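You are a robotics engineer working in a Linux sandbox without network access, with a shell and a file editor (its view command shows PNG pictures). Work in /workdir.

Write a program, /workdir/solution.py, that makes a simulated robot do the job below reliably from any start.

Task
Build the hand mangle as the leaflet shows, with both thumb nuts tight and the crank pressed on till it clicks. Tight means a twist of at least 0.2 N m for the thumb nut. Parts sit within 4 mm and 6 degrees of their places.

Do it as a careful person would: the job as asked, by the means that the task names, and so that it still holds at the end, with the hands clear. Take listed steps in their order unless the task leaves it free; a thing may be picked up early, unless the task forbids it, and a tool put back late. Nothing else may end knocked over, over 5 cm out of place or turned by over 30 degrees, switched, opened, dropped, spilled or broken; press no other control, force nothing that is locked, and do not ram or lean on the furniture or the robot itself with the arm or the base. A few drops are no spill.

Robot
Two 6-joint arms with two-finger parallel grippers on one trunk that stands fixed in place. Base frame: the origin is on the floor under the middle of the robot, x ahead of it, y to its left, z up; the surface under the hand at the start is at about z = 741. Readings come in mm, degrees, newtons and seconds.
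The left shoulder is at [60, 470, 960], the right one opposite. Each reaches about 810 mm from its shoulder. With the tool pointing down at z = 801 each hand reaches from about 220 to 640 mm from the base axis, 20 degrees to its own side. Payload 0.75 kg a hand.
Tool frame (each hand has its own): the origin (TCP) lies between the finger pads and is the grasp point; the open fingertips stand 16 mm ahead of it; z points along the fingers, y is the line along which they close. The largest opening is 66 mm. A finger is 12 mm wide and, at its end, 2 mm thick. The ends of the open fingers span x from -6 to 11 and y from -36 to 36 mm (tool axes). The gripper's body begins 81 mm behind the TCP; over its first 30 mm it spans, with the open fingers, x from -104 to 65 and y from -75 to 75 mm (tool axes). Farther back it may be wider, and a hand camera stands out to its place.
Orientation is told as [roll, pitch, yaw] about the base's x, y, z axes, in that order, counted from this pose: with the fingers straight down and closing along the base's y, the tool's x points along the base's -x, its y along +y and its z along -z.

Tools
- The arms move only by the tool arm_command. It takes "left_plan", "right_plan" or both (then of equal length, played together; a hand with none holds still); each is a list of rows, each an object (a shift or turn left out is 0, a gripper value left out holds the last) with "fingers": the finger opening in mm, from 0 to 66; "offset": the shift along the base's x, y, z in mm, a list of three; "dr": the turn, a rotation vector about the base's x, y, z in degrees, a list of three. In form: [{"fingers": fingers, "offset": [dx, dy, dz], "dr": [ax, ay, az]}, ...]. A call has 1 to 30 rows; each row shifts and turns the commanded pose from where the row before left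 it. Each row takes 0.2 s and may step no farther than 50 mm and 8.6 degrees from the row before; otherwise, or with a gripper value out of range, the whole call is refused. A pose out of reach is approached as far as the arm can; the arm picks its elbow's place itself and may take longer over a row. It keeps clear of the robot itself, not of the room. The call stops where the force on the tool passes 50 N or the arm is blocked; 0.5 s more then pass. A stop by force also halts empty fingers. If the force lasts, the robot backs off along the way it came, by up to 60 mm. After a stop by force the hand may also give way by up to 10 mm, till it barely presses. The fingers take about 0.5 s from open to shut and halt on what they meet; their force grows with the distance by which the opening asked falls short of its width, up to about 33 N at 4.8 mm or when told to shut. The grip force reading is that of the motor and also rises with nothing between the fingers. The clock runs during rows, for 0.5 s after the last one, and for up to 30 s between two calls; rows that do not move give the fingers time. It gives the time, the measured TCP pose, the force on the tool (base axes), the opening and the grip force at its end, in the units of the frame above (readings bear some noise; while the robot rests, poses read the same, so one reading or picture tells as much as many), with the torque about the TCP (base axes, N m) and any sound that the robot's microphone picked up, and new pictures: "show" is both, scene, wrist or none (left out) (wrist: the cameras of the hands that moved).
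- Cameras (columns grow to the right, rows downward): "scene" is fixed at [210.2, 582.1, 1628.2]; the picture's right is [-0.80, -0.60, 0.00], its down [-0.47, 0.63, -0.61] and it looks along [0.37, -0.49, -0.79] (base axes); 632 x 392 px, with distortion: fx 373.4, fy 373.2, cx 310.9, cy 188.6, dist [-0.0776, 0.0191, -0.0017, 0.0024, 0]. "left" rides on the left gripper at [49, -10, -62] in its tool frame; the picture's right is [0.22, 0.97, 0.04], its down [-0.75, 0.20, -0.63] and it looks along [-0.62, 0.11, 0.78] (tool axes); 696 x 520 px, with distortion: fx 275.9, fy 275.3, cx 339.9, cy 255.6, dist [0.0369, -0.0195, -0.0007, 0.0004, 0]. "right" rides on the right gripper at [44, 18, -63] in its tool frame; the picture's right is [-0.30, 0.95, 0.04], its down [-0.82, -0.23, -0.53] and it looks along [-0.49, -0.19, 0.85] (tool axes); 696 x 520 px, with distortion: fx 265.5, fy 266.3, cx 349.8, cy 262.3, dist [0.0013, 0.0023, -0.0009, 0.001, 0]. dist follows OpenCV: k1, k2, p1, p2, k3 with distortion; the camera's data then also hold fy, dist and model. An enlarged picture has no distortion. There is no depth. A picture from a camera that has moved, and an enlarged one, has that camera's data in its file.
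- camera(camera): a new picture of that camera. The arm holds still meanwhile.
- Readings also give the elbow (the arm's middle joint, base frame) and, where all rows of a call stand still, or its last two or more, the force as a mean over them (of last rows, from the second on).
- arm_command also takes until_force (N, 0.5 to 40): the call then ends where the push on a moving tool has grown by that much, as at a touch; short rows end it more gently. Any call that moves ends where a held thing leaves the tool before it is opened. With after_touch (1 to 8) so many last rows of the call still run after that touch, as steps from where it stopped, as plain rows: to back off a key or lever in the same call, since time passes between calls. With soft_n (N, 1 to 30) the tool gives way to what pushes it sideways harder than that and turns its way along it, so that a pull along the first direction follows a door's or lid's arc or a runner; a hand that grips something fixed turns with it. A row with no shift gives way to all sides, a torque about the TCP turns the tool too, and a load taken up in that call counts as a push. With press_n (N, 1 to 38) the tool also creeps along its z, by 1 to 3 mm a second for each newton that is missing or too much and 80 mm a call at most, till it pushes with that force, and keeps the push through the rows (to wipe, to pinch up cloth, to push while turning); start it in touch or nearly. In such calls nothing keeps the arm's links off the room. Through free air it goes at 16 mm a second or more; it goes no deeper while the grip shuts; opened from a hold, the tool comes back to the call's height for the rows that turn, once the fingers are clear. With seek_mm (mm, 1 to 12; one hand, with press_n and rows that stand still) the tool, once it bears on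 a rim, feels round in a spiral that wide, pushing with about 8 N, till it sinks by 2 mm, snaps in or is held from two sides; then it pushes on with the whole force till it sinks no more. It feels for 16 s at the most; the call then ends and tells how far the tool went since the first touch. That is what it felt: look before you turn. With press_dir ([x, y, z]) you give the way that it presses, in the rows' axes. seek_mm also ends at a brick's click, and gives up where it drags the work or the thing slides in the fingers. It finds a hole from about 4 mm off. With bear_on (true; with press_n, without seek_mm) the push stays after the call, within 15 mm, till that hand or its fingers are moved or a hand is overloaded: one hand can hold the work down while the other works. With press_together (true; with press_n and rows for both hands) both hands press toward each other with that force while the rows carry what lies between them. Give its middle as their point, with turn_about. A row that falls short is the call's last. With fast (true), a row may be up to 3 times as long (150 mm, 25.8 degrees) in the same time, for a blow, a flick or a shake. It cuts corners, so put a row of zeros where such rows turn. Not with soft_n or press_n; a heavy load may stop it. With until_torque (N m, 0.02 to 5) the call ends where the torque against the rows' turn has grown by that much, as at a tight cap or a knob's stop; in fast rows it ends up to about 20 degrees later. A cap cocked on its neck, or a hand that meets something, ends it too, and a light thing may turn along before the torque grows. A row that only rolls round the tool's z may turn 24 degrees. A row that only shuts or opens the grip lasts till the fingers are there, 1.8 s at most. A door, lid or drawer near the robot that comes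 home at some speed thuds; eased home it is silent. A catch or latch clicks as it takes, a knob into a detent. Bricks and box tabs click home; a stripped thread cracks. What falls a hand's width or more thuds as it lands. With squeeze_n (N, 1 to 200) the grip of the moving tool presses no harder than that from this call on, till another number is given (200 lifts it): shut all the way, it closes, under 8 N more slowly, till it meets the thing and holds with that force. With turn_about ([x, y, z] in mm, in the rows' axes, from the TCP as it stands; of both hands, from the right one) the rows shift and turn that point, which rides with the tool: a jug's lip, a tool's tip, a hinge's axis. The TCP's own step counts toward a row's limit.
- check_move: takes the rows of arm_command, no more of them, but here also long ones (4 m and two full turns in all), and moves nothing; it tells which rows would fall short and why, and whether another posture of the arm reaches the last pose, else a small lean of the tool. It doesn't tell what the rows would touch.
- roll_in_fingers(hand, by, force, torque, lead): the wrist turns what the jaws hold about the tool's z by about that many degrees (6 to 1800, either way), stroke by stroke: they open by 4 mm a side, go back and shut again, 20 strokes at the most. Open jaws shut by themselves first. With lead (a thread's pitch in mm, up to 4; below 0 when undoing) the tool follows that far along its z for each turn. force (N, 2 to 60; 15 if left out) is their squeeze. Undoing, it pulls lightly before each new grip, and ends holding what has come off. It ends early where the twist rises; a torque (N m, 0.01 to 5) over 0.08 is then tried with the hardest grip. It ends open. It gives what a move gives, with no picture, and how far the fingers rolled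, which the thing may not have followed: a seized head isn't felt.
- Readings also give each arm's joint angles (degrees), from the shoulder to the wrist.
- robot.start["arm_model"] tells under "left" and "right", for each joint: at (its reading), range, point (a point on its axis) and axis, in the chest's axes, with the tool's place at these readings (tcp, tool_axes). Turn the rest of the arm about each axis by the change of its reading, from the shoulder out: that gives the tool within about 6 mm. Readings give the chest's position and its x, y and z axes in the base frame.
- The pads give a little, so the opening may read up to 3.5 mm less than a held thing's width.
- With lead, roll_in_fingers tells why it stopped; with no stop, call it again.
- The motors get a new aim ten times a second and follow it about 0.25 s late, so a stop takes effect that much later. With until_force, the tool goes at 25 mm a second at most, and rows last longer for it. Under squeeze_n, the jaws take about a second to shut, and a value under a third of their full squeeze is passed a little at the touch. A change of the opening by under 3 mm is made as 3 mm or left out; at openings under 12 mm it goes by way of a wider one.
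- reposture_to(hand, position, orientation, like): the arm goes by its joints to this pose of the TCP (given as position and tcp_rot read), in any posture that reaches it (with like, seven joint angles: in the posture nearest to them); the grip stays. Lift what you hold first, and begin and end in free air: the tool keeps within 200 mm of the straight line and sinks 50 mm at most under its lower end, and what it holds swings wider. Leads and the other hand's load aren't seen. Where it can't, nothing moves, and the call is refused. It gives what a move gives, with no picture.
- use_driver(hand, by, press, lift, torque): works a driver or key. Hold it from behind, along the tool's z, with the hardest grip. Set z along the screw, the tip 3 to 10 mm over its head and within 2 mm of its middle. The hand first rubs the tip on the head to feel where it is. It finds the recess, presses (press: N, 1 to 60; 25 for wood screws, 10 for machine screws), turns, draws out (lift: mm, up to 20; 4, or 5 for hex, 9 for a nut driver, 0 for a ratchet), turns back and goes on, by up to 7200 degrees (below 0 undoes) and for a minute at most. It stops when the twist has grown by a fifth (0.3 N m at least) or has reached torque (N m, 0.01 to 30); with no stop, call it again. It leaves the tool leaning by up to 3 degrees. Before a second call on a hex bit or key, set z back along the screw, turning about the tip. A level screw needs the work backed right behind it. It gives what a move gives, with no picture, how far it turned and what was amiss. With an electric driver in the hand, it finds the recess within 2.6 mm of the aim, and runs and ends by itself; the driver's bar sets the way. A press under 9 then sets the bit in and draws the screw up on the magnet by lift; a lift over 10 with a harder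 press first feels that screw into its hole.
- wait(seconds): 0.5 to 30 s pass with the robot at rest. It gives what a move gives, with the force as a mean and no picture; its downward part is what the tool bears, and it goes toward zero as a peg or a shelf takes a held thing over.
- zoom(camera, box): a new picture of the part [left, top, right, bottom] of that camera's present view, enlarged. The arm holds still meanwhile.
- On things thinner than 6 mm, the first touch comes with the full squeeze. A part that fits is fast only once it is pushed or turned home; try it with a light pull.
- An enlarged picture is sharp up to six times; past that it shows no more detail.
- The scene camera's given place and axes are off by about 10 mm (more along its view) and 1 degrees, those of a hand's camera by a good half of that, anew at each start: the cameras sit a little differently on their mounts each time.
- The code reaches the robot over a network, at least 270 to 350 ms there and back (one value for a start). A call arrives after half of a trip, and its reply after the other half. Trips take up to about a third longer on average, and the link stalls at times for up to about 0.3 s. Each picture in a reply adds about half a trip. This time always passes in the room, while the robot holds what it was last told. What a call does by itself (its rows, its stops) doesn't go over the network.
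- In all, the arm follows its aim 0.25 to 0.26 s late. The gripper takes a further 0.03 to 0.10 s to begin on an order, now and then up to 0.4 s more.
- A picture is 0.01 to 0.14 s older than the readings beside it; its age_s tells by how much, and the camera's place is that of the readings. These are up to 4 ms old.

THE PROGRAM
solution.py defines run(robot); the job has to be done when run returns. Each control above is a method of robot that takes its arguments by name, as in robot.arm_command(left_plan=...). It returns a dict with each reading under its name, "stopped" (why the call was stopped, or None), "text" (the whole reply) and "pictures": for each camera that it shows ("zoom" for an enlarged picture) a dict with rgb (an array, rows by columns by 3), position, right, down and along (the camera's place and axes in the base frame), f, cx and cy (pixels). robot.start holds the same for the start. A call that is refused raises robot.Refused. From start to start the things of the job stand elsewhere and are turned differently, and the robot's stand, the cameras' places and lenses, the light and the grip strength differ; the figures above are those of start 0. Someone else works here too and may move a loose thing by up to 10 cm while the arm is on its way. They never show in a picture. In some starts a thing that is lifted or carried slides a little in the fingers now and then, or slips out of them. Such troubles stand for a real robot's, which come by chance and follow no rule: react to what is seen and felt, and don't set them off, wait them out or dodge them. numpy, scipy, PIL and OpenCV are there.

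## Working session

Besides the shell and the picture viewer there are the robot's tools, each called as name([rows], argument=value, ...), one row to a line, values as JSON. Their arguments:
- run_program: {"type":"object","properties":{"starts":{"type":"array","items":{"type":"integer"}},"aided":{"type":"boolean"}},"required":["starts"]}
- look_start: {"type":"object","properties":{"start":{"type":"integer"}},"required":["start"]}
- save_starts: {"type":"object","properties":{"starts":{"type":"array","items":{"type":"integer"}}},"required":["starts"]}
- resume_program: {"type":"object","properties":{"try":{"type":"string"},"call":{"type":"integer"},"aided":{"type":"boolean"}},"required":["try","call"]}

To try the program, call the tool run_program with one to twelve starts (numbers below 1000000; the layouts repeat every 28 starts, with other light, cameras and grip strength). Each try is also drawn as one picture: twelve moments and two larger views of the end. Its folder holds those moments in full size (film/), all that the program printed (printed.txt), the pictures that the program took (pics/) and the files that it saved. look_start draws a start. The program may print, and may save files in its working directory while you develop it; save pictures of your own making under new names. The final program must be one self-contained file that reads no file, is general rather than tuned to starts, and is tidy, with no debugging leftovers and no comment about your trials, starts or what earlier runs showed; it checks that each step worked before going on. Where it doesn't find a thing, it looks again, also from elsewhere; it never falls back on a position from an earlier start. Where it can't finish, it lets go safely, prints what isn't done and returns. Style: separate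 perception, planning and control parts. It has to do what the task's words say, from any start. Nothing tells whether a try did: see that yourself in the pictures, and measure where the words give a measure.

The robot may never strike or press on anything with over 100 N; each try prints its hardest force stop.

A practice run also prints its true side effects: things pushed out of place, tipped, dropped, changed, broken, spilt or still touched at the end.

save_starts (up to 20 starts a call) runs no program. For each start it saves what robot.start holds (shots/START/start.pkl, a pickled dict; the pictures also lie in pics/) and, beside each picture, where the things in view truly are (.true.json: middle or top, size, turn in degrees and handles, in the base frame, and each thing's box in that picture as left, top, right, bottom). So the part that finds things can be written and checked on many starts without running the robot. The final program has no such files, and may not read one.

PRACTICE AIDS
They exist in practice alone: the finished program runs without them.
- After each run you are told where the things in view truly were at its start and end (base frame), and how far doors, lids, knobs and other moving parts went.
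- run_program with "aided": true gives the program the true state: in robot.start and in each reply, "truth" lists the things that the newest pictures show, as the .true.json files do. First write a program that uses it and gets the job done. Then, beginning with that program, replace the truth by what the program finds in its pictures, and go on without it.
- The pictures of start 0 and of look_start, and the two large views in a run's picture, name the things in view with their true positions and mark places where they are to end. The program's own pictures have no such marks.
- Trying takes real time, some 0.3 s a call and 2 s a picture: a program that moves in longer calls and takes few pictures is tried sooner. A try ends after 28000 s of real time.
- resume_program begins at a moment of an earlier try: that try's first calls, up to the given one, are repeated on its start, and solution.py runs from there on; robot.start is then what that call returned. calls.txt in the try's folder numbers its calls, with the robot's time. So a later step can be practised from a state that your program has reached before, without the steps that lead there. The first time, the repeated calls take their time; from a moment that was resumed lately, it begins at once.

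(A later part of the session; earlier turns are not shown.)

```bash
cd /workdir; cat src/h1_skills.py src/h2_fasten.py src/i_job.py
```

```text
# =============================================================================
# Control: taking and putting parts
# =============================================================================

PRESS = 4.0
BRACE = 22.0


def close_in(arm, thing, carry, tolerance):
    """Brings the open fingers round a thing, looking at it on the way; returns False if it lies otherwise than planned for."""
    hand, planned = arm.hand, carry.tool(thing.pose)
    arm.scene.unsettle(thing, 0.15)
    for back in (30, 0):
        arm.look(thing)
        change = twist_between(planned, carry.tool(thing.pose), planned[:3, 3])
        if max(norm(change[:3]) / 8, norm(change[3:]) / (6 * DEG)) > tolerance:
            return False
        if back:
            arm.glide(carry.tool(thing.pose) @ shift(z=-back))
    tool = carry.tool(thing.pose)
    on_floor = Room(arm.scene).clearance(hand, tool[None], hand.bulk())[1][0] < 1.5
    arm.push(shift(z=-2.0 * on_floor) @ tool)
    if norm((hand.tool.pose - tool)[:3, 3]) > 5:
        raise Trouble(f'the fingers are held up on their way round the {thing.kind.name}')
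    return True


def reach_for(arm, thing, carry, tolerance=1.0):
    """Goes to a thing and closes in on it; where that doesn't work out, the hand draws back again."""
    standoff, there = carry.tool(thing.pose) @ shift(z=-STANDOFF), False
    arm.fingers(carry.source.opening(carry.pinch))
    arm.travel(standoff)
    try:
        there = close_in(arm, thing, carry, tolerance)
    finally:
        if not there:
            arm.push(standoff, pace=15)
    return there


def grip(arm, thing, carry):
    """Shuts the fingers, and makes sure that they stop at the thing's width."""
    arm.fingers(0)
    width = arm.hand.opening
    if not max(carry.pinch.width - 5, 1) < width < carry.pinch.width + 2:
        let_go(arm, carry.source.opening(carry.pinch))
        thing.missed = True
        raise Lost(f'the fingers close to {width:.0f} mm on the {thing.kind.name}')


def let_go(arm, opening):
    arm.fingers(opening)
    arm.servo.carry(0)
    arm.glide(arm.aim @ shift(z=-20), arm.aim @ shift(z=-STANDOFF + 15), pace=12)


def draw_up(arm, height):
    """Lifts a part off its guide in short steps, steering back onto the line so that it doesn't jam; returns whether it comes."""
    start, trim = arm.hand.tool.pose, np.zeros(2)
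    for _ in range(int(height / 5)):
        gone = (arm.hand.tool.pose - start)[:3, 3]
        if gone[2] > height - 7:
            return True
        trim = np.clip(trim - 0.7 * gone[:2], -7, 7)
        arm.push(shift(*trim, min(gone[2] + 12, height)) @ start)
    arm.push(start)
    return False


def pick(arm, thing, carry):
    """Takes a part up; a roller that lies too far out for the shoulder is first drawn nearer."""
    if not reach_for(arm, thing, carry):
        return
    grip(arm, thing, carry)
    arm.scene.grasp(arm.hand, thing, carry.grip, carry.pinch)
    overload = arm.hand.linkage.burden(arm.reading, thing.kind.mass) - 0.92
    if overload > 0.015:
        axle, tool = thing.pose[:3, :3] @ thing.kind.axle * (1, 1, 0), arm.hand.tool.pose
        inward = axle * np.sign(axle @ (arm.hand.linkage.shoulder - tool[:3, 3]))
        arm.push(shift(z=6) @ tool, shift(*6 * Z + 600 * overload * inward) @ tool)
    arm.servo.carry(thing.kind.mass)
    if thing.lift < 20:
        arm.glide(shift(z=thing.lift + HEADROOM) @ arm.hand.tool.pose, pace=9)
    elif not draw_up(arm, thing.lift + HEADROOM):
        arm.scene.release(arm.hand, carry.source.pose)
        raise Trouble(f'the {thing.kind.name} sticks')
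    arm.look(thing)
    thing.lift = 15


def hand_over(giver, taker, thing, give, take):
    """Passes a held part from hand to hand in the air."""
    giver.travel(give.goal @ inverse(thing.local))
    giver.look(thing)
    take = replace(take, grip=inverse(give.goal) @ take.source.pose @ take.grip, source=replace(take.source, pose=give.goal))
    if reach_for(taker, thing, take, 2.5):
        grip(taker, thing, take)
        giver.hand.held = None
        taker.scene.grasp(taker.hand, thing, take.grip, take.pinch)
        taker.servo.carry(thing.kind.mass)
        let_go(giver, give.stop.opening(give.pinch))
        taker.look(thing)


class Track:
    """The line along which a held part goes to its goal, as the newest estimate has it."""

    def __init__(self, scene, thing, carry):
        self.thing, self.seat = thing, carry.stop.seat
        self.anchor = scene.the(BASE) if self.seat else scene.top
        self.goal = inverse(self.anchor.pose) @ carry.goal
        self.length = norm(carry.stop.way)
        self.up = unit(carry.stop.way @ self.anchor.pose[:3, :3])
        entry = thing.kind.shape.placed(shift(*carry.stop.way) @ carry.goal)
        self.mates, self.guides, self.aside = np.zeros((0, 3)), [], np.zeros(3)
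        for other in scene.things:
            if self.seat and other.kind is (self.seat.guide or BASE) and not other.loose:
                near = np.min([solid.distance(other.skin) for solid in entry], 0) < 12
                self.mates = np.r_[self.mates, other.skin[near]]
                if other.seat and near.any():
                    self.guides.append((other, other.kind.shape.skin[near].mean(0)))

    def part(self, height):
        """The part's pose at a height over its goal; at the entry it follows the guides, which stand a little loose."""
        offsets = [apply(guide.local, point) - apply(guide.kind.alike(guide.seat.place, guide.local), point) for guide, point in self.guides]
        offset = self.aside + (np.mean(offsets, 0) * np.clip(height / self.length, 0, 1) if offsets else 0)
        return self.anchor.pose @ shift(*offset + (height - offset @ self.up) * self.up) @ self.goal

    def tool(self, height):
        return self.part(height) @ inverse(self.thing.local)

    @property
    def onward(self):
        return -self.anchor.pose[:3, :3] @ self.up

    def height(self):
        return (apply(inverse(self.anchor.pose), self.thing.middle) - apply(self.goal, self.thing.kind.shape.middle)) @ self.up

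    def arrived(self):
        if not self.seat:
            return self.height() < 3.5
        gaps = apply(self.part(0) - self.thing.pose, self.thing.kind.shape.vertices) @ self.onward
        return self.thing.fast if self.thing.kind is CRANK else max(self.height(), gaps.max() - 1.5) < self.seat.spare

    def rest(self):
        """The pose in which the part comes to rest when it is let go at the end of the line."""
        if not self.seat:
            return self.part(0)
        place, kind = self.anchor.pose @ self.seat.place, self.thing.kind
        if kind is CRANK:
            return pose(place[:3, 3], self.part(0)[:3, :3])
        return self.thing.pose if kind is NUT else kind.alike(place, self.thing.pose)

    def offset(self):
        """The shift that would bring the part's middle onto the line."""
        return apply(self.part(self.height()), self.thing.kind.shape.middle) - self.thing.middle

    def miss(self):
        """How far the part is beside the line, at its farthest point."""
        return norm(apply(self.thing.pose - self.part(self.height()), self.thing.kind.shape.vertices), axis=1).max()


def bring_over(arm, track):
    """Brings a held part over its entry, with a look at the base and one at the entry on the way."""
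    scene, thing, height = arm.scene, track.thing, track.length + HEADROOM
    wanted = (thing, scene.the(BASE)) if track.seat else (thing,)
    if track.seat:
        scene.sway()
        arm.travel(track.tool(height), short_by=120)
        arm.look(*wanted)
        if thing.kind not in ROLLERS:
            arm.travel(plan_vantage(scene, arm.shot, track.tool(height), track.mates))
            arm.look(*wanted)
    arm.travel(track.tool(height))
    arm.look(*wanted)


def line_up(arm, track, height):
    """Brings a held part onto its line at some height."""
    for _ in range(3):
        arm.run_up(track.tool(height), track.onward)
        arm.look(track.thing)
        if track.miss() < 0.9 + track.thing.kind.shape.radius / 100:
            break


def descend(arm, track):
    """Lowers a held part in short steps till it is held up."""
    top = track.height()
    while True:
        before = track.height()
        aim = max(before - min(11 + 0.4 * (top - before), 30), -PRESS) if track.seat else -PRESS
        arm.push(track.tool(aim))
        if aim == -PRESS or before - track.height() < 0.55 * (before - aim):
            return


def lower(arm, track):
    """Lowers a held part into its seat; where it is held up, lifts it a little and tries beside the line."""
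    u, v = across(track.up)
    height = track.length
    for track.aside in (0 * u, 0 * u, 1.8 * u, -1.8 * u, 1.8 * v, -1.8 * v):
        line_up(arm, track, height + 4)
        descend(arm, track)
        arm.look(track.thing)
        if track.arrived():
            break
        height = min(track.height() + 3, track.length)


def bed_in(arm, track):
    """Lays a roller on its bearings and lets it sink into their grooves; if a collar rides up, slides it toward the low end."""
    descend(arm, track)
    arm.servo.carry(0)
    for overshoot in (0, 8, 12, 16):
        axle = track.thing.pose[:3, 0]
        slope = axle @ track.onward
        way = axle * np.sign(slope) if abs(slope) > 0.9 * DEG else unit(track.offset())
        arm.push(shift(*overshoot * way) @ track.tool(-PRESS), pace=3)
        arm.relax()
        arm.fingers(arm.hand.pinch.width + 5)
        arm.fingers(0)
        arm.scene.unsettle(track.thing, 0.5)
        arm.look(track.thing)
        if track.arrived():
            break


@contextmanager
def held_down(arm):
    """Has a hand bear down on the base meanwhile, so that it doesn't slide."""
    base, hold = arm.scene.the(BASE), plan_brace(arm.scene, arm.hand)
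    arm.fingers(0)
    arm.travel(base.pose @ hold @ shift(z=-STANDOFF))
    arm.look(base)
    try:
        arm.push(base.pose @ hold @ shift(z=-20), base.pose @ hold @ shift(z=PRESS))
        arm.bear(-BRACE * Z)
        yield
    finally:
        let_go(arm, 13)


def press_on(arm, track):
    """Pushes the crank onto its axle, harder each time, till it clicks."""
    base, arm.clicked = arm.scene.the(BASE), False
    with held_down(arm.other):
        for force in (12, 16, 21, 28):
            arm.scene.unsettle(base, 0.2)
            arm.look(track.thing, base)
            line_up(arm, track, track.length + 4)
            descend(arm, track)
            if not arm.clicked:
                arm.seek(track.onward, force)
            if arm.clicked:
                track.thing.fast = True
                break


def leave(arm, track, opening):
    """Lets go of a held part at the end of its line."""
    arm.scene.release(arm.hand, track.rest(), track.seat)
    arm.relax()
    let_go(arm, opening)


def check_seat(arm, thing):
    """Looks at a part that has been put in its seat, from elsewhere too if in doubt; one that doesn't sit right counts as loose."""
    seen = not arm.scene.observe(arm.snap(), thing)
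    for view in plan_views(arm.scene, arm.hand, thing, 170, 2 * (not seen or thing.misfit > 1)):
        arm.travel(view)
        arm.scene.unsettle(thing, 0.3)
        seen |= not arm.scene.observe(arm.snap(), thing)
    thing.missed = not seen
    if thing.missed:
        raise Lost(f"the {thing.kind.name} doesn't show in its place")
    if thing.misfit > 1.3:
        thing.seat = None
        raise Trouble(f"the {thing.kind.name} doesn't sit in its place")


def put(arm, thing, carry):
    """Brings a held part to its seat or to a place on the table; if it doesn't go in, it is drawn out again."""
    track = Track(arm.scene, thing, carry)
    bring_over(arm, track)
    try:
        ({LONG_ROLLER: bed_in, SHORT_ROLLER: bed_in, CRANK: press_on}.get(thing.kind, lower) if track.seat else descend)(arm, track)
        if not track.arrived():
            raise (Trouble if track.seat else Lost)(f"the {thing.kind.name} doesn't go into its place")
    except Trouble:
        if not arm.hand.emptied and not thing.fast:
            arm.push(track.tool(track.length + HEADROOM), pace=10)
            raise
    leave(arm, track, carry.stop.opening(carry.pinch))
    if track.seat and not thing.fast:
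        check_seat(arm, thing)
    else:
        arm.look(thing)


def lay_aside(arm):
    """Puts the held part down on the table by feel alone."""
    carry = plan_aside(arm.scene, arm.hand.held)
    track = Track(arm.scene, arm.hand.held, carry)
    arm.travel(track.tool(track.length + HEADROOM))
    descend(arm, track)
    leave(arm, track, carry.stop.opening(carry.pinch))


def slide_base(arms, scene, goal):
    """Slides the base over the table with both hands."""
    base = scene.the(BASE)
    carries = plan_base_grips(scene, goal)
    for arm, carry in zip(arms, carries):
        if not reach_for(arm, base, carry):
            raise Trouble('the base has been moved')
        grip(arm, base, carry)
    holds = [inverse(base.pose) @ arm.hand.tool.pose for arm in arms]
    aim = base.pose
    for _ in range(5):
        lag = twist_between(base.pose, goal, base.pose[:3, 3])
        if norm(lag[:3]) < 5 and abs(lag[5]) < 3 * DEG:
            break
        aim = moved(aim, lag, aim[:3, 3])
        if norm((aim - goal)[:3, 3]) > 50:
            break
        push_together(arms, [aim @ hold for hold in holds])
        left, right = (arm.hand.tool.pose[:3, 3] for arm in arms)
        was_left, was_right = ((base.pose @ hold)[:3, 3] for hold in holds)
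        change = np.r_[(left + right - was_left - was_right)[:2] / 2, 0, 0, 0, np.cross(unit(was_right - was_left), unit(right - left))[2]]
        base.local = inverse(scene.top.pose) @ moved(base.pose, change, (was_left + was_right) / 2)
    scene.unsettle(base, 0.5)
    push_together(arms, [arm.hand.tool.pose for arm in arms])
    for arm, carry in zip(arms, carries):
        let_go(arm, carry.stop.opening(carry.pinch))
        arm.look(base)


def push_together(arms, tools):
    """Moves both hands to their poses in one call."""
    count = min(int(max(norm((tool - arm.aim)[:3, 3]) for arm, tool in zip(arms, tools)) / 7) + 2, Arm.ROWS)
    plans = {arm.hand.name + '_plan': arm.servo.rows(arm.line([blend(arm.aim, tool, (step + 1) / count) for step in range(count)], 45))
             for arm, tool in zip(arms, tools)}
    arms[0].command(plans)
# =============================================================================
# Control: fastening
# =============================================================================

TIGHT = 0.3


def bears_twist(arm):
    """Turns the held nut on by small steps, and tells whether it then stands against the wanted twist."""
    for _ in range(4):
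        arm.send([{'dr': [0, 0, -3]}], until_torque=2 * TIGHT)
        if arm.hand.opening > 20 and arm.reply[arm.hand.name + '_torque'][2] >= TIGHT:
            return True
    return False


def turn_once(arm, nut, stroke):
    """Gives a nut one stroke; returns True if it has got tight, and else goes back for the next."""
    scene, hand = arm.scene, arm.hand
    scene.sway()
    scene.estimate.loosen({nut: 1}, nut.middle, freedom(nut.middle, (0, 0, 2)))
    arm.look(nut, scene.the(BASE))
    arm.push(shift(*nut.middle) @ stroke[0])
    arm.fingers(0)
    if abs(hand.opening - NUT.pinches[0].width) < 3:
        rows = arm.servo.rows(hand.posture(shift(*nut.middle - 1.5 * Z) @ stroke[1:]))
        if arm.send(rows, until_torque=TIGHT) and bears_twist(arm):
            return True
    arm.fingers(45)
    back = hand.posture(shift(*nut.middle) @ stroke)
    arm.follow(back[norm(back - arm.reading, axis=1).argmin()::-1])
    arm.servo.learn(arm.reading)
    return False


def screw_down(arm, nut, stroke):
    """Turns a nut stroke by stroke till it is tight."""
    scene, hand = arm.scene, arm.hand
    arm.fingers(WIDEST)
    scene.sway()
    arm.travel(shift(*nut.middle) @ stroke[0], short_by=50)
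    arm.look(nut)
    arm.travel(shift(*nut.middle) @ stroke[0])
    try:
        for _ in range(500 // len(stroke)):
            nut.fast = nut.fast or turn_once(arm, nut, stroke)
    finally:
        arm.fingers(45)
        arm.park()
    if not nut.fast:
        raise Trouble("a thumb nut doesn't get tight")


def swing(arm, crank, carry, angle):
    """Turns the fitted crank about its axle by this angle."""
    start = swing_of(crank)
    if not reach_for(arm, crank, carry):
        return
    grip(arm, crank, carry)
    hold = inverse(crank.pose) @ arm.hand.tool.pose
    arm.push(*(crank.pose @ turn(X, step) @ hold for step in np.linspace(0, angle + wrap(start - swing_of(crank)), 12)))
    arm.relax()
    before, after = (apply(T, (PAD_MIDDLE, 0, FINGERTIP - carry.pinch.depth))[1:] for T in (hold, inverse(crank.pose) @ arm.hand.tool.pose))
    crank.local = crank.local @ turn(X, np.arctan2(*before) - np.arctan2(*after))
    arm.scene.unsettle(crank, 0.5)
    let_go(arm, carry.stop.opening(carry.pinch))
    arm.look(crank)
# =============================================================================
# The job
# =============================================================================

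VIEWS = {'right': [(290, -490, 1070, -140, 5, 130), (450, -560, 1100, -180, 0, 90), (350, -100, 1070, -30, 35, 170),
                   (390, -140, 1060, -10, 30, -20), (440, 0, 1040, 100, 40, 150), (560, -170, 1100, 60, 30, 140),
                   (520, -230, 1040, 110, 50, -160), (400, -270, 1050, 60, 50, -170), (340, -340, 1080, -80, 10, -170)],
         'left': [(500, 480, 1060, 110, 5, -150), (500, 140, 1040, 30, 40, 140), (380, 120, 1030, 60, 25, 170),
                  (350, 0, 1030, -30, 40, 0), (390, 130, 1050, -100, 45, -120), (480, 190, 1080, -90, 50, 170),
                  (290, 430, 1100, -80, 50, -110)]}


class Job:
    def __init__(self, robot):
        self.scene, self.steps, self.arms = Scene(robot.start), leaflet_steps(), {}
        for hand in self.scene.hands.values():
            self.arms[hand] = Arm(robot, self.scene, hand, self.arms.values())
        self.lost = True

    def arm_for(self, hand):
        """This hand's arm, with the other one out of its way."""
        for arm in self.arms.values():
            if arm.hand is not hand:
                arm.park()
        return self.arms[hand]

    def tour(self, hand):
        """Pictures of the whole table from a hand's camera."""
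        arm, pictures = self.arm_for(hand), []
        arm.park()
        arm.fingers(WIDEST)
        for view in VIEWS[hand.name]:
            arm.travel(leaning(*view))
            pictures.append(arm.robot.camera(camera=hand.name)['pictures'][hand.name])
        arm.park()
        return pictures

    def close_ups(self, things):
        """Pictures of some things from nearby and from several sides."""
        for hand, arm in self.arms.items():
            for thing in () if hand.held else things:
                for view in plan_views(self.scene, hand, thing, 160 + 0.8 * thing.kind.shape.radius, 3):
                    self.arm_for(hand).travel(view)
                    yield arm.snap()

    def survey(self):
        """Finds the base, the parts and the table; later on, finds again what has moved, and takes a closer look at that."""
        scene, first, shots = self.scene, len(self.scene.things) < 2, []
        for hand in reversed(self.arms):
            if not hand.held:
                pictures = self.tour(hand)
                if first:
                    hand.align_camera(pictures)
                shots += [Shot(hand, data) for data in pictures]
        if first:
            scene.explore(shots)
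        doubtful = [] if first else scene.recheck(shots)
        shots += self.close_ups(doubtful + [scene.the(board) for board in BOARDS if scene.missing()])
        scene.find_anew(shots, [thing for thing in doubtful if thing.loose or not scene.stays(shots, thing)])
        for thing in scene.things:
            thing.missed = False
        self.lost = False

    def carry(self, thing, *demands):
        """Takes a part and puts it down again, as the first carry of its plan says; returns False if there is no plan."""
        for _ in range(7):
            carries = plan_carries(self.scene, thing, *demands)
            if not carries:
                break
            arm = self.arm_for(carries[0].hand)
            if not thing.holder:
                pick(arm, thing, carries[0])
            elif carries[0].stop.giver:
                hand_over(arm, self.arms[carries[1].hand], thing, *carries[:2])
            else:
                put(arm, thing, carries[0])
                return True
        if carries or thing.holder:
            raise Trouble(f'no hand gets a useful hold of the {thing.kind.name}')
        return False

    def pairs(self):
        """The empty seats in their order, each with the part that is to go there, or None."""
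        pairs = []
        for step in self.steps:
            seats = [seat for seat in step if not self.scene.part_in(seat)]
            parts = [thing for thing in self.scene.things if thing.kind is step[0].kind and thing.loose]
            pairs += zip(seats, sorted(parts, key=lambda thing: (not thing.holder, -thing.middle[1])) + [None, None])
        return pairs

    def lay_out(self, site, blocking=(), lanes=()):
        """Moves the blocking parts out of some lanes, and those that the mangle would wall in if it were built on this site."""
        scene, pairs = self.scene, [pair for pair in self.pairs() if pair[1]]
        for seat, thing in pairs:
            before = itertools.takewhile(lambda other: other is not seat, itertools.chain(*self.steps))
            built = BASE.shape.placed(site) + [solid for other in before for solid in other.kind.shape.placed(site @ other.place)]
            bare = Room(scene, *(other for other in scene.things if other.kind not in FIXTURES), extra=built)
            later = Access(scene, thing, bare).cost
            if thing in blocking or (later > 4 and later > Access(scene, thing, Room(scene, thing)).cost + 3):
                self.carry(thing, seat_stops(site, seat), [*built, *lanes], bare)

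    def make_room(self):
        """Slides the base into good reach."""
        base = self.scene.the(BASE)
        site, blocking = plan_base_shift(self.scene)
        if not np.allclose(site, base.pose, atol=5):
            self.lay_out(site, blocking, [base_lane(base.pose, site)])
            slide_base(list(self.arms.values()), self.scene, site)

    def clear_way(self, thing):
        """Moves the parts that keep the hands from a thing."""
        scene = self.scene
        access = Access(scene, thing, Room(scene, *scene.lying()))
        blocking = [other for other in scene.lying() if other is not thing and access.barred_by(other.solids)]
        if not blocking:
            raise Lost(f'no hand can bring the {thing.kind.name} to its place')
        self.lay_out(scene.the(BASE).pose, blocking, [Solid(np.r_[access.balls[:, :3], corners(thing.middle - 50, thing.middle + 50)])])

    def fill(self, seat):
        """Brings a part into a seat unless there is one, and returns it."""
        for _ in range(7):
            if self.scene.part_in(seat):
                return self.scene.part_in(seat)
            thing = dict(self.pairs())[seat]
            if thing is None:
                raise Lost(f"the {seat.kind.name} isn't to be seen")
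            if not self.carry(thing, seat_stops(self.scene.the(BASE).pose, seat)):
                self.clear_way(thing)
        raise Trouble(f"the {seat.kind.name} doesn't get nearer to its place")

    def tighten(self, seat):
        nut = self.fill(seat)
        hand, stroke = plan_stroke(self.scene, nut)
        screw_down(self.arm_for(hand), nut, stroke)

    def hang(self, seat):
        crank = self.fill(seat)
        for _ in range(6):
            if abs(swing_of(crank)) < 3.5 * DEG:
                return
            carry, angle = plan_swing(self.scene, crank)
            swing(self.arm_for(carry.hand), crank, carry, angle)
        raise Trouble("the crank doesn't hang down")

    def free_hands(self, wholly):
        """Lets go of all but a carried part, and of that too if asked or if it isn't seen in the fingers."""
        for hand, arm in self.arms.items():
            if hand.emptied:
                self.scene.drop(hand)
            if arm.shut and not hand.held:
                let_go(arm, min(hand.opening + 14, WIDEST))
        for hand, arm in self.arms.items():
            if hand.held and (wholly or self.scene.observe(arm.snap(), hand.held)):
                self.lost = True
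                lay_aside(self.arm_for(hand))

    def attempt(self, action, *arguments, tries=7):
        """Does something, and after a trouble puts things right and tries again; returns whether it has worked."""
        for number in range(tries):
            try:
                self.free_hands(wholly=number % 3 == 0)
                if self.lost or any(thing.missed for thing in self.scene.things):
                    self.survey()
                action(*arguments)
                return True
            except Trouble as trouble:
                print('Trouble:', trouble)
                self.lost |= isinstance(trouble, Lost)
        return False

    def build(self):
        """Goes through the leaflet's steps, as far as they can be done."""
        self.attempt(self.make_room, tries=4)
        for step in self.steps:
            self.attempt(lambda: self.lay_out(self.scene.the(BASE).pose), tries=2)
            if not all(self.attempt(self.fill, seat) for seat in step):
                return
            for seat in step:
                if seat.kind in (NUT, CRANK):
                    self.attempt(self.tighten if seat.kind is NUT else self.hang, seat, tries=4)

    def stand_clear(self):
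        for action in (lambda: self.free_hands(wholly=True), *(arm.park for arm in self.arms.values())):
            try:
                action()
            except Trouble as trouble:
                print('Trouble:', trouble)

    def undone(self):
        for seat in itertools.chain(*self.steps):
            part = self.scene.part_in(seat)
            if not part or (part.kind is not CRANK and part.misfit > 1.5):
                yield f"a {seat.kind.name} isn't in its place"
            elif part.kind is NUT and not part.fast:
                yield "a thumb nut isn't tight"


def run(robot):
    job = Job(robot)
    try:
        job.build()
    finally:
        job.stand_clear()
        undone = list(job.undone())
        print('Not done: ' + '; '.join(undone) if undone else 'The mangle is built.')
```

```bash
cd /workdir; cat src/b1_robot.py src/f1_plan.py src/f2_plan.py
```

```text
# =============================================================================
# Model of the robot
# =============================================================================

DOWNWARD = np.diag([-1.0, 1.0, -1.0])
WIDEST = 66.0
FINGERTIP = 16.0
PAD_MIDDLE = 3.0
STAND = [Solid(corners((-200, -700, 765), (183, 700, 835)))] + [Solid(corners((0, y - 65, 835), (125, y + 65, 1020))) for y in (-470, 470)]


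def spins(axis, angles):
    """Rotation matrices about the axis numbered 0, 1 or 2, for an array of angles."""
    i, j = (axis + 1) % 3, (axis + 2) % 3
    R = np.zeros(np.shape(angles) + (3, 3))
    R[..., axis, axis] = 1
    R[..., i, i] = R[..., j, j] = np.cos(angles)
    R[..., j, i] = np.sin(angles)
    R[..., i, j] = -R[..., j, i]
    return R


class Linkage:
    """An arm's kinematics, with the elbow up and the wrist bent one way; all methods take arrays of postures."""

    UPPER_ARM = np.array([59.5, 0.0, 300.0])
    FOREARM = 300.0
    HAND = 199.75
    LOW = np.array([-130, -95, 21, -165, 9, -168]) * DEG
    HIGH = np.array([130, 68, 160, 165, 121, 168]) * DEG
    SPARE = np.array([5, 4, 11, 8, 7, 7]) * DEG
    STRENGTH = 11.0

    def __init__(self, shoulder):
        self.shoulder = np.asarray(shoulder, float)

    def chain(self, q):
        """The joints' axes, a point on each axis, and the tool's pose."""
        waist = spins(2, q[..., 0])
        elbow = self.shoulder + waist @ spins(1, q[..., 1]) @ self.UPPER_ARM
        forearm = waist @ spins(1, q[..., 1] + q[..., 2]) @ spins(2, q[..., 3])
        wrist = elbow + self.FOREARM * forearm[..., 2]
        tool = np.zeros(q.shape[:-1] + (4, 4))
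        tool[..., :3, :3] = forearm @ spins(1, q[..., 4]) @ spins(2, q[..., 5])
        tool[..., :3, 3] = wrist + self.HAND * tool[..., :3, 2]
        tool[..., 3, 3] = 1
        shoulder = np.broadcast_to(self.shoulder, elbow.shape)
        axes = [waist[..., 2], waist[..., 1], waist[..., 1], forearm[..., 2], forearm[..., 1], tool[..., :3, 2]]
        return np.stack(axes, -2), np.stack([shoulder, shoulder, elbow, wrist, wrist, wrist], -2), tool

    def tool(self, q):
        return self.chain(q)[2]

    def jacobian(self, q, pivot):
        axes, points, _ = self.chain(q)
        return np.c_[np.cross(axes, pivot - points), axes].T

    def joints(self, tool):
        """The posture for a tool pose; out of reach the elbow comes out straight, which is beyond its limit."""
        wrist = tool[..., :3, 3] - self.HAND * tool[..., :3, 2] - self.shoulder
        upper, crook = norm(self.UPPER_ARM), np.arctan2(self.UPPER_ARM[0], self.UPPER_ARM[2])
        cosine = ((wrist ** 2).sum(-1) - upper ** 2 - self.FOREARM ** 2) / (2 * upper * self.FOREARM)
        bend = np.arccos(np.clip(cosine, -1, 1))
        waist = np.arctan2(wrist[..., 1], wrist[..., 0])
        lean = (np.arctan2(norm(wrist[..., :2], axis=-1), wrist[..., 2])
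                - np.arctan2(self.FOREARM * np.sin(bend), upper + self.FOREARM * np.cos(bend)))
        R = spins(1, -lean - bend) @ spins(2, -waist) @ tool[..., :3, :3]
        return np.stack([waist, lean - crook, bend + crook, np.arctan2(R[..., 1, 2], R[..., 0, 2]),
                         np.arccos(np.clip(R[..., 2, 2], -1, 1)), np.arctan2(R[..., 2, 1], -R[..., 2, 0])], -1)

    def weights(self, q):
        """The torque on each joint, in N m, from the arm's own weight and from a kilogram at the tool."""
        axes, points, tool = self.chain(q)
        shoulder, elbow, wrist = (points[..., number, :] for number in (1, 2, 3))
        masses = [(0.8, (shoulder + elbow) / 2, 2), (0.7, 0.4 * elbow + 0.6 * wrist, 3),
                  (0.7, tool[..., :3, :] @ (-10, 0, -115, 1), 6), (1.0, tool[..., :3, 3], 6)]
        *own, load = [-9.81e-3 * mass * np.cross(axes, centre[..., None, :] - points)[..., 2] * (np.arange(6) < bearers)
                      for mass, centre, bearers in masses]
        return sum(own), load

    def burden(self, q, mass):
        """Above 1 the shoulder can hold and lower a load, but not lift it."""
        own, load = self.weights(q)
        return (own + mass * load)[..., 1] / self.STRENGTH

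    @classmethod
    def slack(cls, q):
        """Above 0 a posture can be taken; above 1 it leaves room for corrections."""
        return (np.minimum(q - cls.LOW, cls.HIGH - q) / cls.SPARE).min(-1)


class Gripper:
    """The hand's bulk in its tool frame: balls for clearance, solids for what it hides from a camera."""

    def __init__(self, camera):
        self.lens = camera[:3, 3]
        eye = self.lens - 9 * camera[:3, 2]
        body = [(*eye, 17), (eye[0] + 2, 0.7 * eye[1], -88, 14), (35, 0.3 * eye[1], -95, 15)]
        body += [(x, y, -93, 15) for y in np.arange(-63, 64, 18) for x in np.array([-1, 1]) * (19 - abs(y) / 4.2)]
        body += [(x, y, -118, 22) for x in (-40, -65, -90) for y in (-8, 8)]
        body += [(0, 0, z, 34) for z in range(-125, -216, -30)]
        self.body = np.array(body, float)
        finger = []
        for depth in (1.2, 4.5, 8.5, 13, 19, 26, 35, 46, 59, 73, 87):
            low, high, inner, outer = self._section(depth)
            radius = (outer - inner) / 2
            count = int(np.ceil((high - low - 2 * radius) / max(1.3 * radius, 3.5))) + 1
            finger += [(x, inner + radius, FINGERTIP - depth, radius)
                       for x in np.linspace(low + 0.8 * radius, high - 0.8 * radius, count)]
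        self.finger = np.array(finger)

    @staticmethod
    def _section(depth):
        """A finger's extent in x, and its inner and outer face, at some depth behind its tip."""
        depth = min(depth, 70)
        return -2.5 - 0.31 * depth, 9 + 0.33 * depth, 0.05 * depth, 2.2 + 0.36 * depth

    def balls(self, opening):
        """Rows of centre and radius; the fingers' come first."""
        finger = self.finger + (0, opening / 2, 0, 0)
        return np.r_[finger, finger * (1, -1, 1, 1), self.body]

    def fingers(self, opening, margin):
        solids = []
        for side in (-1, 1):
            points = []
            for depth in (-margin, 70, 97):
                low, high, inner, outer = self._section(depth)
                points += [(x, side * (y + opening / 2), FINGERTIP - depth)
                           for x in (low - margin, high + margin) for y in (inner - margin / 2, outer + margin)]
            solids.append(Solid(points))
        return solids

    @staticmethod
    def outline(opening):
        """The edges of the fingers that the hand's camera sees against the room."""
        edge = np.array([(12.7, 12.4, -24), (7.7, 2.3, 0), (7.7, 0, 0), (-2, 0, 0), (-18.1, 4.4, -45)]) + (0, opening / 2, FINGERTIP)
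        return Shape().path(edge).path(edge * (1, -1, 1))

    def solids(self, opening):
        boxes = [((-30, -77, -106), (30, 77, -80)), ((-110, -25, -138), (0, 25, -98)),
                 ((-35, -35, -230), (35, 35, -100)), (self.lens - (12, 18, 36), self.lens + (24, 18, 8))]
        return self.fingers(opening, 2.0) + [Solid(corners(*box)) for box in boxes]


def leaning(x, y, z, bearing, tilt, roll=0):
    """A tool pose with the fingers tilted from straight down toward a bearing (degrees)."""
    return shift(x, y, z) @ turn(Z, bearing * DEG) @ turn(Y, -tilt * DEG) @ pose(rotation=DOWNWARD) @ turn(Z, roll * DEG)
# =============================================================================
# Planning: clearance and grips
# =============================================================================

STANDOFF = 75.0
HEADROOM = 18.0


class Room:
    """What hands and carried parts have to keep clear of."""

    FAR = 25.0

    def __init__(self, scene, *without, extra=()):
        self.level = scene.level
        self.boards = [thing.solids[0] for thing in scene.things if thing.kind in BOARDS]
        self.bodies = [*STAND, *scene.bodies(*without), *extra]

    @classmethod
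    def gaps(cls, centres, radii, solids):
        """For each set of balls, its least gap to the solids."""
        sets, count = centres.shape[:2]
        centres, radii = centres.reshape(-1, 3), np.tile(radii, sets)
        order = np.argsort(centres[:, 2] - radii)
        centres, radii = centres[order], radii[order]
        lows, highs = (centres - radii[:, None] - cls.FAR).T.copy(), (centres + radii[:, None] + cls.FAR).T.copy()
        gaps = np.full(sets, cls.FAR)
        for solid in solids:
            low, high = solid.box
            n = np.searchsorted(lows[2], high[2])
            near = np.flatnonzero((lows[0, :n] < high[0]) & (highs[0, :n] > low[0]) & (lows[1, :n] < high[1]) & (highs[1, :n] > low[1]))
            if len(near):
                np.minimum.at(gaps, order[near] // count, solid.distance(centres[near]) - radii[near])
        return gaps

    def clearance(self, hand, tools, balls):
        """For each tool pose, how far the balls on it and the forearm keep from the bodies, and from the floors."""
        centres = (tools[:, :3, :3] @ balls[:, :3].T + tools[:, :3, 3:]).transpose(0, 2, 1)
        joints = hand.linkage.chain(hand.linkage.joints(tools))[1]
        forearm = joints[:, 3:4] + np.array([[0.15], [0.3], [0.5]]) * (joints[:, 2:3] - joints[:, 3:4])
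        centres, radii = np.concatenate([centres, forearm], 1), np.r_[balls[:, 3], 34, 34, 34]
        floors = np.minimum((centres[..., 2] - radii).min(1) - self.level, self.gaps(centres, radii, self.boards))
        return self.gaps(centres, radii, self.bodies), floors


def shortfall(value, wanted, least):
    """A cost that is 0 at the wanted value, 1 at the least one and infinite below that."""
    return np.where(value < least, np.inf, (np.maximum(wanted - value, 0) / (wanted - least)) ** 2)


def lean_of(directions):
    return np.arccos(np.clip(-directions[..., 2], -1, 1))


@lru_cache(maxsize=None)
def family_costs(gripper, kind):
    """What each family of grips costs by itself; infinite where the part is in the hand's way."""
    pinches, grips = kind.grips
    balls = np.array([gripper.balls(pinch.width + 8) for pinch in pinches])
    centres = balls[..., :3] @ grips[:, 0, :3, :3].transpose(0, 2, 1) + grips[:, :1, :3, 3]
    clear = Room.gaps(centres, balls[0, :, 3], kind.shape.solids) > 2
    return np.where(clear, [pinch.cost for pinch in pinches], np.inf)


@dataclass(eq=False)
class Stop:
    """A pose at which a part is taken or left, and the shift that takes it clear of there.

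    play is how much wider than the part the fingers open; skew turns and tilts them against it.
    With a giver, that hand holds the part in the air for the other one, and each keeps to its side of the robot's middle.
    """
    pose: np.ndarray
    way: np.ndarray
    toll: float = 0.0
    seat: Seat = None
    play: float = 14.0
    skew: tuple = (0.0, 0.0)
    giver: Hand = None

    def opening(self, pinch):
        return float(np.clip(pinch.width + self.play, 13, WIDEST))

    def tools(self, grips):
        tools = self.pose @ grips
        if any(self.skew):
            tips = tools[:, :3] @ (PAD_MIDDLE, 0, FINGERTIP - 4, 1)
            tilts = Rotation.from_rotvec(self.skew[1] * unit(np.cross(Z, tools[:, :3, 1]))).as_matrix()
            tools[:, :3, 3] -= tips
            tools[:, :3] = spins(2, self.skew[0]) @ tilts @ tools[:, :3]
            tools[:, :3, 3] += tips
        return tools


class Grips:
    """The grips on a part by family and symmetry; if it is held, the last family is the present grip, which is judged mildly."""

    def __init__(self, scene, thing):
        self.kind, self.hands = thing.kind, list(scene.hands.values())
        self.pinches, self.poses = thing.kind.grips
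        self.own = np.array([family_costs(hand.gripper, thing.kind) / 2 for hand in self.hands])
        self.holders = np.array([hand.held is thing for hand in self.hands])
        self.grace = np.r_[np.zeros(len(self.pinches)), 1]
        for hand in itertools.compress(self.hands, self.holders):
            self.pinches = [*self.pinches, hand.pinch]
            self.poses = np.r_[self.poses, [np.array(thing.kind.symmetries) @ inverse(thing.local)]]
            self.own = np.c_[self.own, np.where(self.holders, 0.0, np.inf)]

    def present(self):
        costs = np.full((*self.own.shape, self.poses.shape[1]), np.inf)
        costs[self.holders, -1, 0] = 0
        return np.concatenate(costs)

    def costs(self, stop, room=None):
        """What the grips cost at a stop, with a row for each hand and family; without a room only reach counts."""
        return np.concatenate([self._costs(hand, own, stop, room) for hand, own in zip(self.hands, self.own)])

    def _costs(self, hand, own, stop, room):
        costs = np.repeat(own[:, None] * (3 if stop.seat else 1), self.poses.shape[1], 1)
        downward = self.poses[..., :3, :3].transpose(0, 1, 3, 2) @ -stop.pose[2, :3]
        costs[(downward[..., 2] < -0.05) | (np.abs(downward[..., 1]) > (1.1 if stop.seat else 0.5))] = np.inf
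        if norm(stop.pose[:3, 3] - hand.linkage.shoulder) > 830 + self.kind.shape.radius:
            costs[:] = np.inf
        lifts = [shift(*(share * stop.way + HEADROOM * unit(stop.way))) for share in (1, 0.6, 0.2)]
        if room and stop.giver:
            room = copy(room)
            room.bodies = [*room.bodies, Solid(corners((0, 0, 0), (1000, -hand.linkage.shoulder[1], 2000)))]

        def reach(tools, families):
            slack = Linkage.slack(hand.posture(tools))
            good = slack > 0.2
            if good.any():
                others = np.array([lifts[0] @ tools[good], tools[good] @ shift(z=-STANDOFF)])
                slack[good] = np.minimum(slack[good], Linkage.slack(hand.posture(others)).min(0))
            slack += 0.4 * self.grace[families]
            view = lean_of(tools[:, :3, :3] @ unit(-hand.gripper.lens))
            reserve = 1 - hand.linkage.burden(hand.posture(tools), self.kind.mass)
            return (3 * shortfall(slack, 1.7, 0.7) + 6 * shortfall(reserve, 0.12, -0.12)
                    + (lean_of(tools[:, :3, 2]) / (55 * DEG)) ** 2 + (view / (60 * DEG)) ** 4)

        def crowding(tools, families):
            gaps, openings = np.zeros((2, len(tools))), np.array([stop.opening(self.pinches[family]) for family in families])
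            for opening in np.unique(openings):
                alike = tools[openings == opening]
                path = np.concatenate([alike @ shift(z=-back) for back in (0, 20, 45, STANDOFF)] + [lift @ alike for lift in lifts])
                gaps[:, openings == opening] = np.reshape(room.clearance(hand, path, hand.gripper.balls(opening)), (2, -1, len(alike))).min(1)
            bodies, floors = gaps + 2.5 * self.grace[families]
            return 4 * shortfall(bodies + 3 * bool(stop.seat), 12, 2) + 2 * shortfall(floors, 5, -1)

        for rule in (reach, crowding) if room else (reach,):
            left = np.isfinite(costs)
            if left.any():
                costs[left] += rule(stop.tools(self.poses[left]), np.nonzero(left)[0])
        return costs
# =============================================================================
< truncated lines 303-310 >
...array([150, -750]), (500, 230)

    def __init__(self, scene, bodies):
        self.height = np.zeros(self.SIZE, np.float32)
        for solid in (scene.the(kind).solids[0] for kind in FLOORS):
            self._paint(solid, solid.box[1][2])
        for solid in bodies:
            self._paint(solid, 0)
        self.free = sum(self.CELL * cv2.distanceTransform(np.uint8(self.height == height), cv2.DIST_L2, 5)
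                        for height in np.unique(self.height)[1:])

    def _paint(self, solid, height):
        cells = np.rint((solid.vertices[:, :2] - self.LOW) / self.CELL).astype(np.int32)
        cv2.fillConvexPoly(self.height, cv2.convexHull(cells), float(height))

    def cells(self, points):
        cells = np.clip(np.rint((points[..., :2] - self.LOW) / self.CELL).astype(int), 0, np.array(self.SIZE[::-1]) - 1)
        return cells[..., 1], cells[..., 0]


def footprint(points):
    """Points that cover the shadow of a set of points."""
    hull = points[ConvexHull(points[:, :2]).vertices] * (1, 1, 0)
    rim = np.concatenate([np.linspace(a, b, int(norm(b - a) / 12) + 1, endpoint=False) for a, b in zip(hull, np.roll(hull, 1, 0))])
    return np.concatenate([hull.mean(0) + share * (rim - hull.mean(0)) for share in (1, 0.6, 0.2)])


def free_stops(scene, thing, bodies):
    """Poses in which a part can be put down: for each turn of it, the roomiest one in each patch of the table."""
    kind = thing.kind
    chocks = [scene.the(LEFT_BOARD).solids[0]] if kind.shape.radius < 60 else []
    floor = FloorMap(scene, [*bodies, *chocks])
    patches = np.array(list(itertools.product(range(230, 680, 56), range(-616, 616, 56), [0])))
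    places = patches[:, None] + np.array(list(itertools.product(range(0, 56, 14), range(0, 56, 14), [0])))
    stops = []
    for number, down in enumerate(kind.downs[1:] if kind is POST else kind.downs[:1 if thing.tilt < 0.7 else None]):
        for yaw in np.arange(0, kind.span(down) - 0.01, (15 if kind.shape.radius > 60 else 30) * DEG):
            rest = turn(Z, yaw) @ kind.rest(down)
            free = floor.free[floor.cells(places[:, :, None] + footprint(apply(rest, kind.shape.vertices)))].min(2)
            for patch, gaps in zip(places, free):
                if gaps.max() >= 12:
                    place = patch[gaps.argmax()]
                    toll = 5 + 2 * shortfall(gaps.max(), 30, 12) + 3 * bool(number)
                    stops.append(Stop(shift(*place[:2], floor.height[floor.cells(place)]) @ rest, 12 * Z, toll))
    return stops


def meeting_stops(scene, kind):
    """Poses in which a part can be handed over."""
    turns = [turn(X, pitch * DEG) @ turn(Z, yaw) for pitch in range(-45, 46, 15) for yaw in (0, np.pi) if kind.waist]
    return [Stop(shift(*(330, 0, scene.level + 260) - apply(T, kind.waist)) @ T, Z, 7, giver=hand) for T in turns for hand in scene.hands.values()]


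@dataclass
class Carry:
    """One pick and put: grip is the tool's pose on the part, goal the part's pose as it is left."""
    hand: Hand
    pinch: Pinch
    grip: np.ndarray
    source: Stop
    stop: Stop
    goal: np.ndarray

    def tool(self, T):
        """The tool's pose for taking the part where it has this pose."""
        return T @ inverse(self.source.pose) @ self.source.tools(self.grip[None])[0]


def origins(thing):
    """The ways to take a part from where it lies: squarely, with little play, or askew."""
    way = thing.lift * Z
    skews = [skew for skew in itertools.product((0, -20, 20, -38, 38), (0, -12, 12, -22, 22)) if any(skew)]
    return [Stop(thing.pose, way), Stop(thing.pose, way, 2, play=7),
            *(Stop(thing.pose, way, 5 + (yaw / 20) ** 2 + (tilt / 12) ** 2, None, 18 + 0.4 * abs(yaw), (yaw * DEG, tilt * DEG))
              for yaw, tilt in skews)]


class Access:
    """The cheapest way to take a part in some room: its cost, and the balls that the hand sweeps."""

    def __init__(self, scene, thing, room):
        grips, self.cost, self.balls = Grips(scene, thing), np.inf, np.zeros((1, 4))
        for stop in origins(thing):
            costs = grips.costs(stop, room) + stop.toll if stop.toll < self.cost else self.cost
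            if np.min(costs) < self.cost:
                hand, family, symmetry = np.unravel_index(costs.argmin(), (2, *grips.poses.shape[:2]))
                tool, balls = stop.tools(grips.poses[family])[symmetry], grips.hands[hand].gripper.balls(stop.opening(grips.pinches[family]))
                self.balls = np.concatenate([np.c_[apply(tool, balls[:, :3] - back * Z), balls[:, 3]] for back in (0, STANDOFF / 2, STANDOFF)])
                self.cost = costs.min()

    def barred_by(self, solids):
        return Room.gaps(self.balls[None, :, :3], self.balls[:, 3], solids)[0] < 8


def plan_carries(scene, thing, goals, future=(), goal_room=None, direct=False):
    """The cheapest carries that bring a part to one of the goals.

    The search is a shortest path over stops; a stop's clearance is only worked out once a path leads through it.
    Given solids that will be there in future, the part is first put down clear of them.
    """
    grips, room, later = Grips(scene, thing), Room(scene, thing), Room(scene, thing, extra=future)
    starts = origins(thing)[:1 if thing.holder else None]
    stops, first, last = [*starts, *goals], len(starts), len(starts) + len(goals)
    exact = {0: grips.present()} if thing.holder else {}
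    detour = bool(future) or bool(not direct and thing.holder and thing.holder.skew > 7 * DEG)
    costs = []

    def cheapest(most):
        table, tolls = np.array(costs), np.array([stop.toll for stop in stops])
        gives = np.repeat([[stop.giver is hand for hand in grips.hands] for stop in stops], len(grips.pinches), 1)
        taking, leaving = np.where(gives, np.inf, table), np.where(gives[:, ::-1], np.inf, table)
        reached = np.where(np.arange(len(stops)) < first, tolls, np.inf)
        paths, best = [[] for _ in stops], (np.inf, [])
        for length in range(most):
            sources = (reached[:, None] + taking).argmin(0)
            totals = reached[sources] + taking[sources, np.arange(table.shape[1])] + leaving
            reached = np.where(gives.any(1) & bool(future and not length), np.inf, totals.min(1) + tolls)
            paths = [paths[sources[way]] + [(sources[way], way, end)] for end, way in enumerate(totals.argmin(1))]
            end = first + reached[first:last].argmin()
            if length >= detour and reached[end] < best[0]:
                best = (reached[end], paths[end])
            reached[:last] = np.inf
        return best

    def search(most):
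        costs.extend(exact[n].min(1) if n in exact else grips.costs(stops[n]).min(1) + 0.4 for n in range(len(costs), len(stops)))
        while True:
            cost, path = cheapest(most)
            unchecked = {n for source, _, end in path for n in (source, end)} - set(exact)
            if not unchecked:
                return cost, path
            for n in unchecked:
                exact[n] = grips.costs(stops[n], room if n < first else (goal_room or room) if n < last else later)
                costs[n] = exact[n].min(1)

    cost, path = search(1)
    if not direct and cost > np.min(costs[:first]) + np.min(costs[first:]) + 6:
        stops += free_stops(scene, thing, later.bodies) + meeting_stops(scene, thing.kind)
        if thing.kind is LONG_ROLLER and not thing.holder:
            stops.append(Stop(turn(Z, np.pi, thing.pose[:3, 3]) @ thing.pose, 15 * Z, 4))
        cost, path = search(4)
    carries = []
    for source, way, end in path:
        hand, family = divmod(way, len(grips.pinches))
        taken, left = (grips.poses[family, exact[n][way].argmin()] for n in (source, end))
        carries.append(Carry(grips.hands[hand], grips.pinches[family], taken, stops[source], stops[end], stops[end].pose @ left @ inverse(taken)))
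    return carries


def plan_aside(scene, thing):
    """The best carry of a held part to anywhere on the table."""
    carries = plan_carries(scene, thing, free_stops(scene, thing, Room(scene, thing).bodies), direct=True)
    if not carries:
        raise Trouble(f'there is no room to put the {thing.kind.name} down')
    return carries[0]


def seat_stops(base, seat):
    return [Stop(base @ seat.place @ entry, base[:3, :3] @ (seat.way - entry[:3, 3]), norm(rotation_vector(entry)) / 2, seat, 5)
            for entry in seat.entries]


def plan_base_shift(scene):
    """Where to slide the base so that the arms reach its top and what lies behind it, and the loose parts that lie in its way."""
    base = scene.the(BASE)
    loose = [thing for thing in scene.things if thing.loose]
    room = Room(scene, *(thing for thing in scene.things if thing.kind not in FIXTURES))
    floor, points = FloorMap(scene, room.bodies), footprint(BASE.shape.vertices)
    least = min(floor.free[floor.cells(apply(base.pose, points))].min(), 9)
    into_table = inverse(scene.the(TABLE).pose)
    walled_in = [Access(scene, thing, room) for thing in loose if Access(scene, thing, Room(scene, *loose)).cost > 10]

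    def strain(T):
        left, right = (apply(inverse(T), hand.linkage.shoulder) for hand in scene.hands.values())
        excess = [(norm(left - (-POST_X, POST_Y, 430)) - 595) / 20, (norm(right - (POST_X, POST_Y, 430)) - 595) / 25,
                  (norm(left[:2] - (0, AXLE_Y)) - 560) / 18, (120 - apply(into_table @ T, (0, -65, 0))[1]) / 25]
        return (np.maximum(excess, 0) ** 2).sum()

    def hindrance(T):
        return 8 * sum(access.barred_by(BASE.shape.placed(T)) for access in walled_in)

    options = []
    for x, y, yaw in itertools.product(range(-200, 41, 10), range(-80, 161, 10), np.arange(-24, 25, 4) * DEG):
        T = moved(base.pose, np.array([x, y, 0, 0, 0, yaw]), base.pose[:3, 3])
        if floor.free[floor.cells(apply(T, points))].min() >= least:
            options.append((strain(T) + 2 + np.hypot(x, y) / 100 + abs(yaw) * 3, T))
    best = (strain(base.pose) + hindrance(base.pose), base.pose, [])
    for cost, T in sorted(options, key=lambda option: option[0]):
        if cost > best[0]:
            break
        way = np.concatenate([apply(blend(base.pose, T, share), points) for share in (0.25, 0.5, 0.75)])
        if floor.free[floor.cells(way)].min() >= least - FloorMap.CELL:
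            lane = base_lane(base.pose, T)
            blocking = [thing for thing in loose if lane.distance(apply(thing.pose, thing.kind.shape.skin)).min() < 0]
            best = min(best, (cost + hindrance(T) + 0.6 * len(blocking), T, blocking), key=lambda option: option[0])
    return best[1:]


def base_lane(*poses):
    """The space that the base needs to slide between these poses."""
    return Solid(np.concatenate([apply(T, corners((-156, -78, -20), (156, 72, 60))) for T in poses]))


def plan_base_grips(scene, goal):
    """For each hand, a carry that holds the base by the pedestal on its side."""
    base = scene.the(BASE)
    grips, room = Grips(scene, base), Room(scene, base)
    source, stop = Stop(base.pose, Z), Stop(goal, Z)
    sides = np.sign([pinch.point[0] for pinch in grips.pinches])
    carries = []
    for number, (hand, side) in enumerate(zip(grips.hands, (-1, 1))):
        costs = (grips.costs(source, room) + grips.costs(stop, Room(scene, base))).reshape(2, -1)[number]
        family = np.where(sides == side, costs, np.inf).argmin()
        if sides[family] != side or np.isinf(costs[family]):
            raise Trouble(f"the {hand.name} hand can't take hold of the base")
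        carries.append(Carry(hand, grips.pinches[family], grips.poses[family, 0], source, stop, goal))
        room.bodies += [solid.placed(carries[-1].tool(base.pose)) for solid in hand.gripper.solids(WIDEST)]
    return carries


def plan_brace(scene, hand):
    """The pose, against the base, in which the shut fingertips of a hand bear on a front corner of its plate."""
    corner = shift(-POST_X * np.sign(hand.linkage.shoulder[1]), -40, 12)
    holds = np.array([corner @ leaning(0, 0, 0, *angles) @ shift(-PAD_MIDDLE, 0, -FINGERTIP)
                      for angles in itertools.product(range(0, 360, 20), (15, 25, 35, 45), range(0, 360, 30))])
    path = [scene.the(BASE).pose @ holds @ shift(z=-back) for back in (0, 25, STANDOFF)]
    costs = shortfall(Linkage.slack(hand.posture(np.array(path))).min(0), 2, 0.7) + (lean_of(holds[:, :3, 2]) / (30 * DEG)) ** 2
    room = Room(scene, scene.the(BASE), extra=scene.the(BASE).solids[1:] + scene.other(hand).solids)
    good = np.isfinite(costs)
    if good.any():
        costs[good] += 4 * shortfall(np.min([room.clearance(hand, tools[good], hand.gripper.balls(13))[0] for tools in path], 0), 18, 6)
    if np.isinf(costs.min()):
        raise Trouble(f"the {hand.name} hand can't hold the base down")
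    return holds[costs.argmin()]


def plan_stroke(scene, nut):
    """The hand that turns a nut best, and its tool's poses through a clockwise stroke, against the nut's middle."""
    room, best = Room(scene, nut), (0, None, None)
    for hand, lean in itertools.product(scene.hands.values(), range(-40, 41, 4)):
        grip = shift(z=3) @ leaning(0, 0, 0, 0, lean) @ shift(z=6 - FINGERTIP)
        grips = np.array([turn(Z, -angle * DEG) @ grip for angle in range(0, 600, 8)])
        tools = shift(*nut.middle) @ grips
        postures = hand.posture(tools)
        good = (Linkage.slack(postures) > 0.8) & (np.abs(np.gradient(postures, axis=0)).max(1) < 20 * DEG)
        if good.any():
            good[good] = room.clearance(hand, tools[good], hand.gripper.balls(45))[0] > 4
        for first, end in np.flatnonzero(np.diff(np.r_[0, good, 0])).reshape(-1, 2):
            spare = max(end - first - 28, 0) // 2
            stroke = grips[first + spare:end - spare]
            best = max(best, (len(stroke) / (15 + abs(lean)), hand, stroke), key=lambda option: option[0])
    if not best[0]:
        raise Trouble('no hand can turn the thumb nut')
    return best[1:]


def swing_of(crank):
    """The angle of the fitted crank against hanging down."""
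    return np.arctan2(-crank.local[1, 2], crank.local[2, 2])


def plan_swing(scene, crank):
    """A carry that turns the fitted crank as far toward hanging down as one grip allows, and the angle by which it does."""
    grips, room = Grips(scene, crank), Room(scene, crank)
    angles = np.linspace(0, -swing_of(crank), int(abs(swing_of(crank)) / (15 * DEG)) + 2)
    stops = [Stop(crank.pose @ turn(X, angle), crank.pose[:3, 0], seat=crank.seat) for angle in angles]
    costs = np.cumsum([grips.costs(stop, room)[:, 0] for stop in stops], 0)
    last = np.isfinite(costs.min(1)).sum() - 1
    if last < 1:
        raise Trouble('no hand can turn the crank')
    own = 3 * np.nan_to_num(grips.own.ravel(), posinf=0)
    hand, family = divmod((costs[last] / (last + 1) - own).argmin(), len(grips.pinches))
    return Carry(grips.hands[hand], grips.pinches[family], grips.poses[family, 0], stops[0], stops[last], stops[last].pose), angles[last]
```

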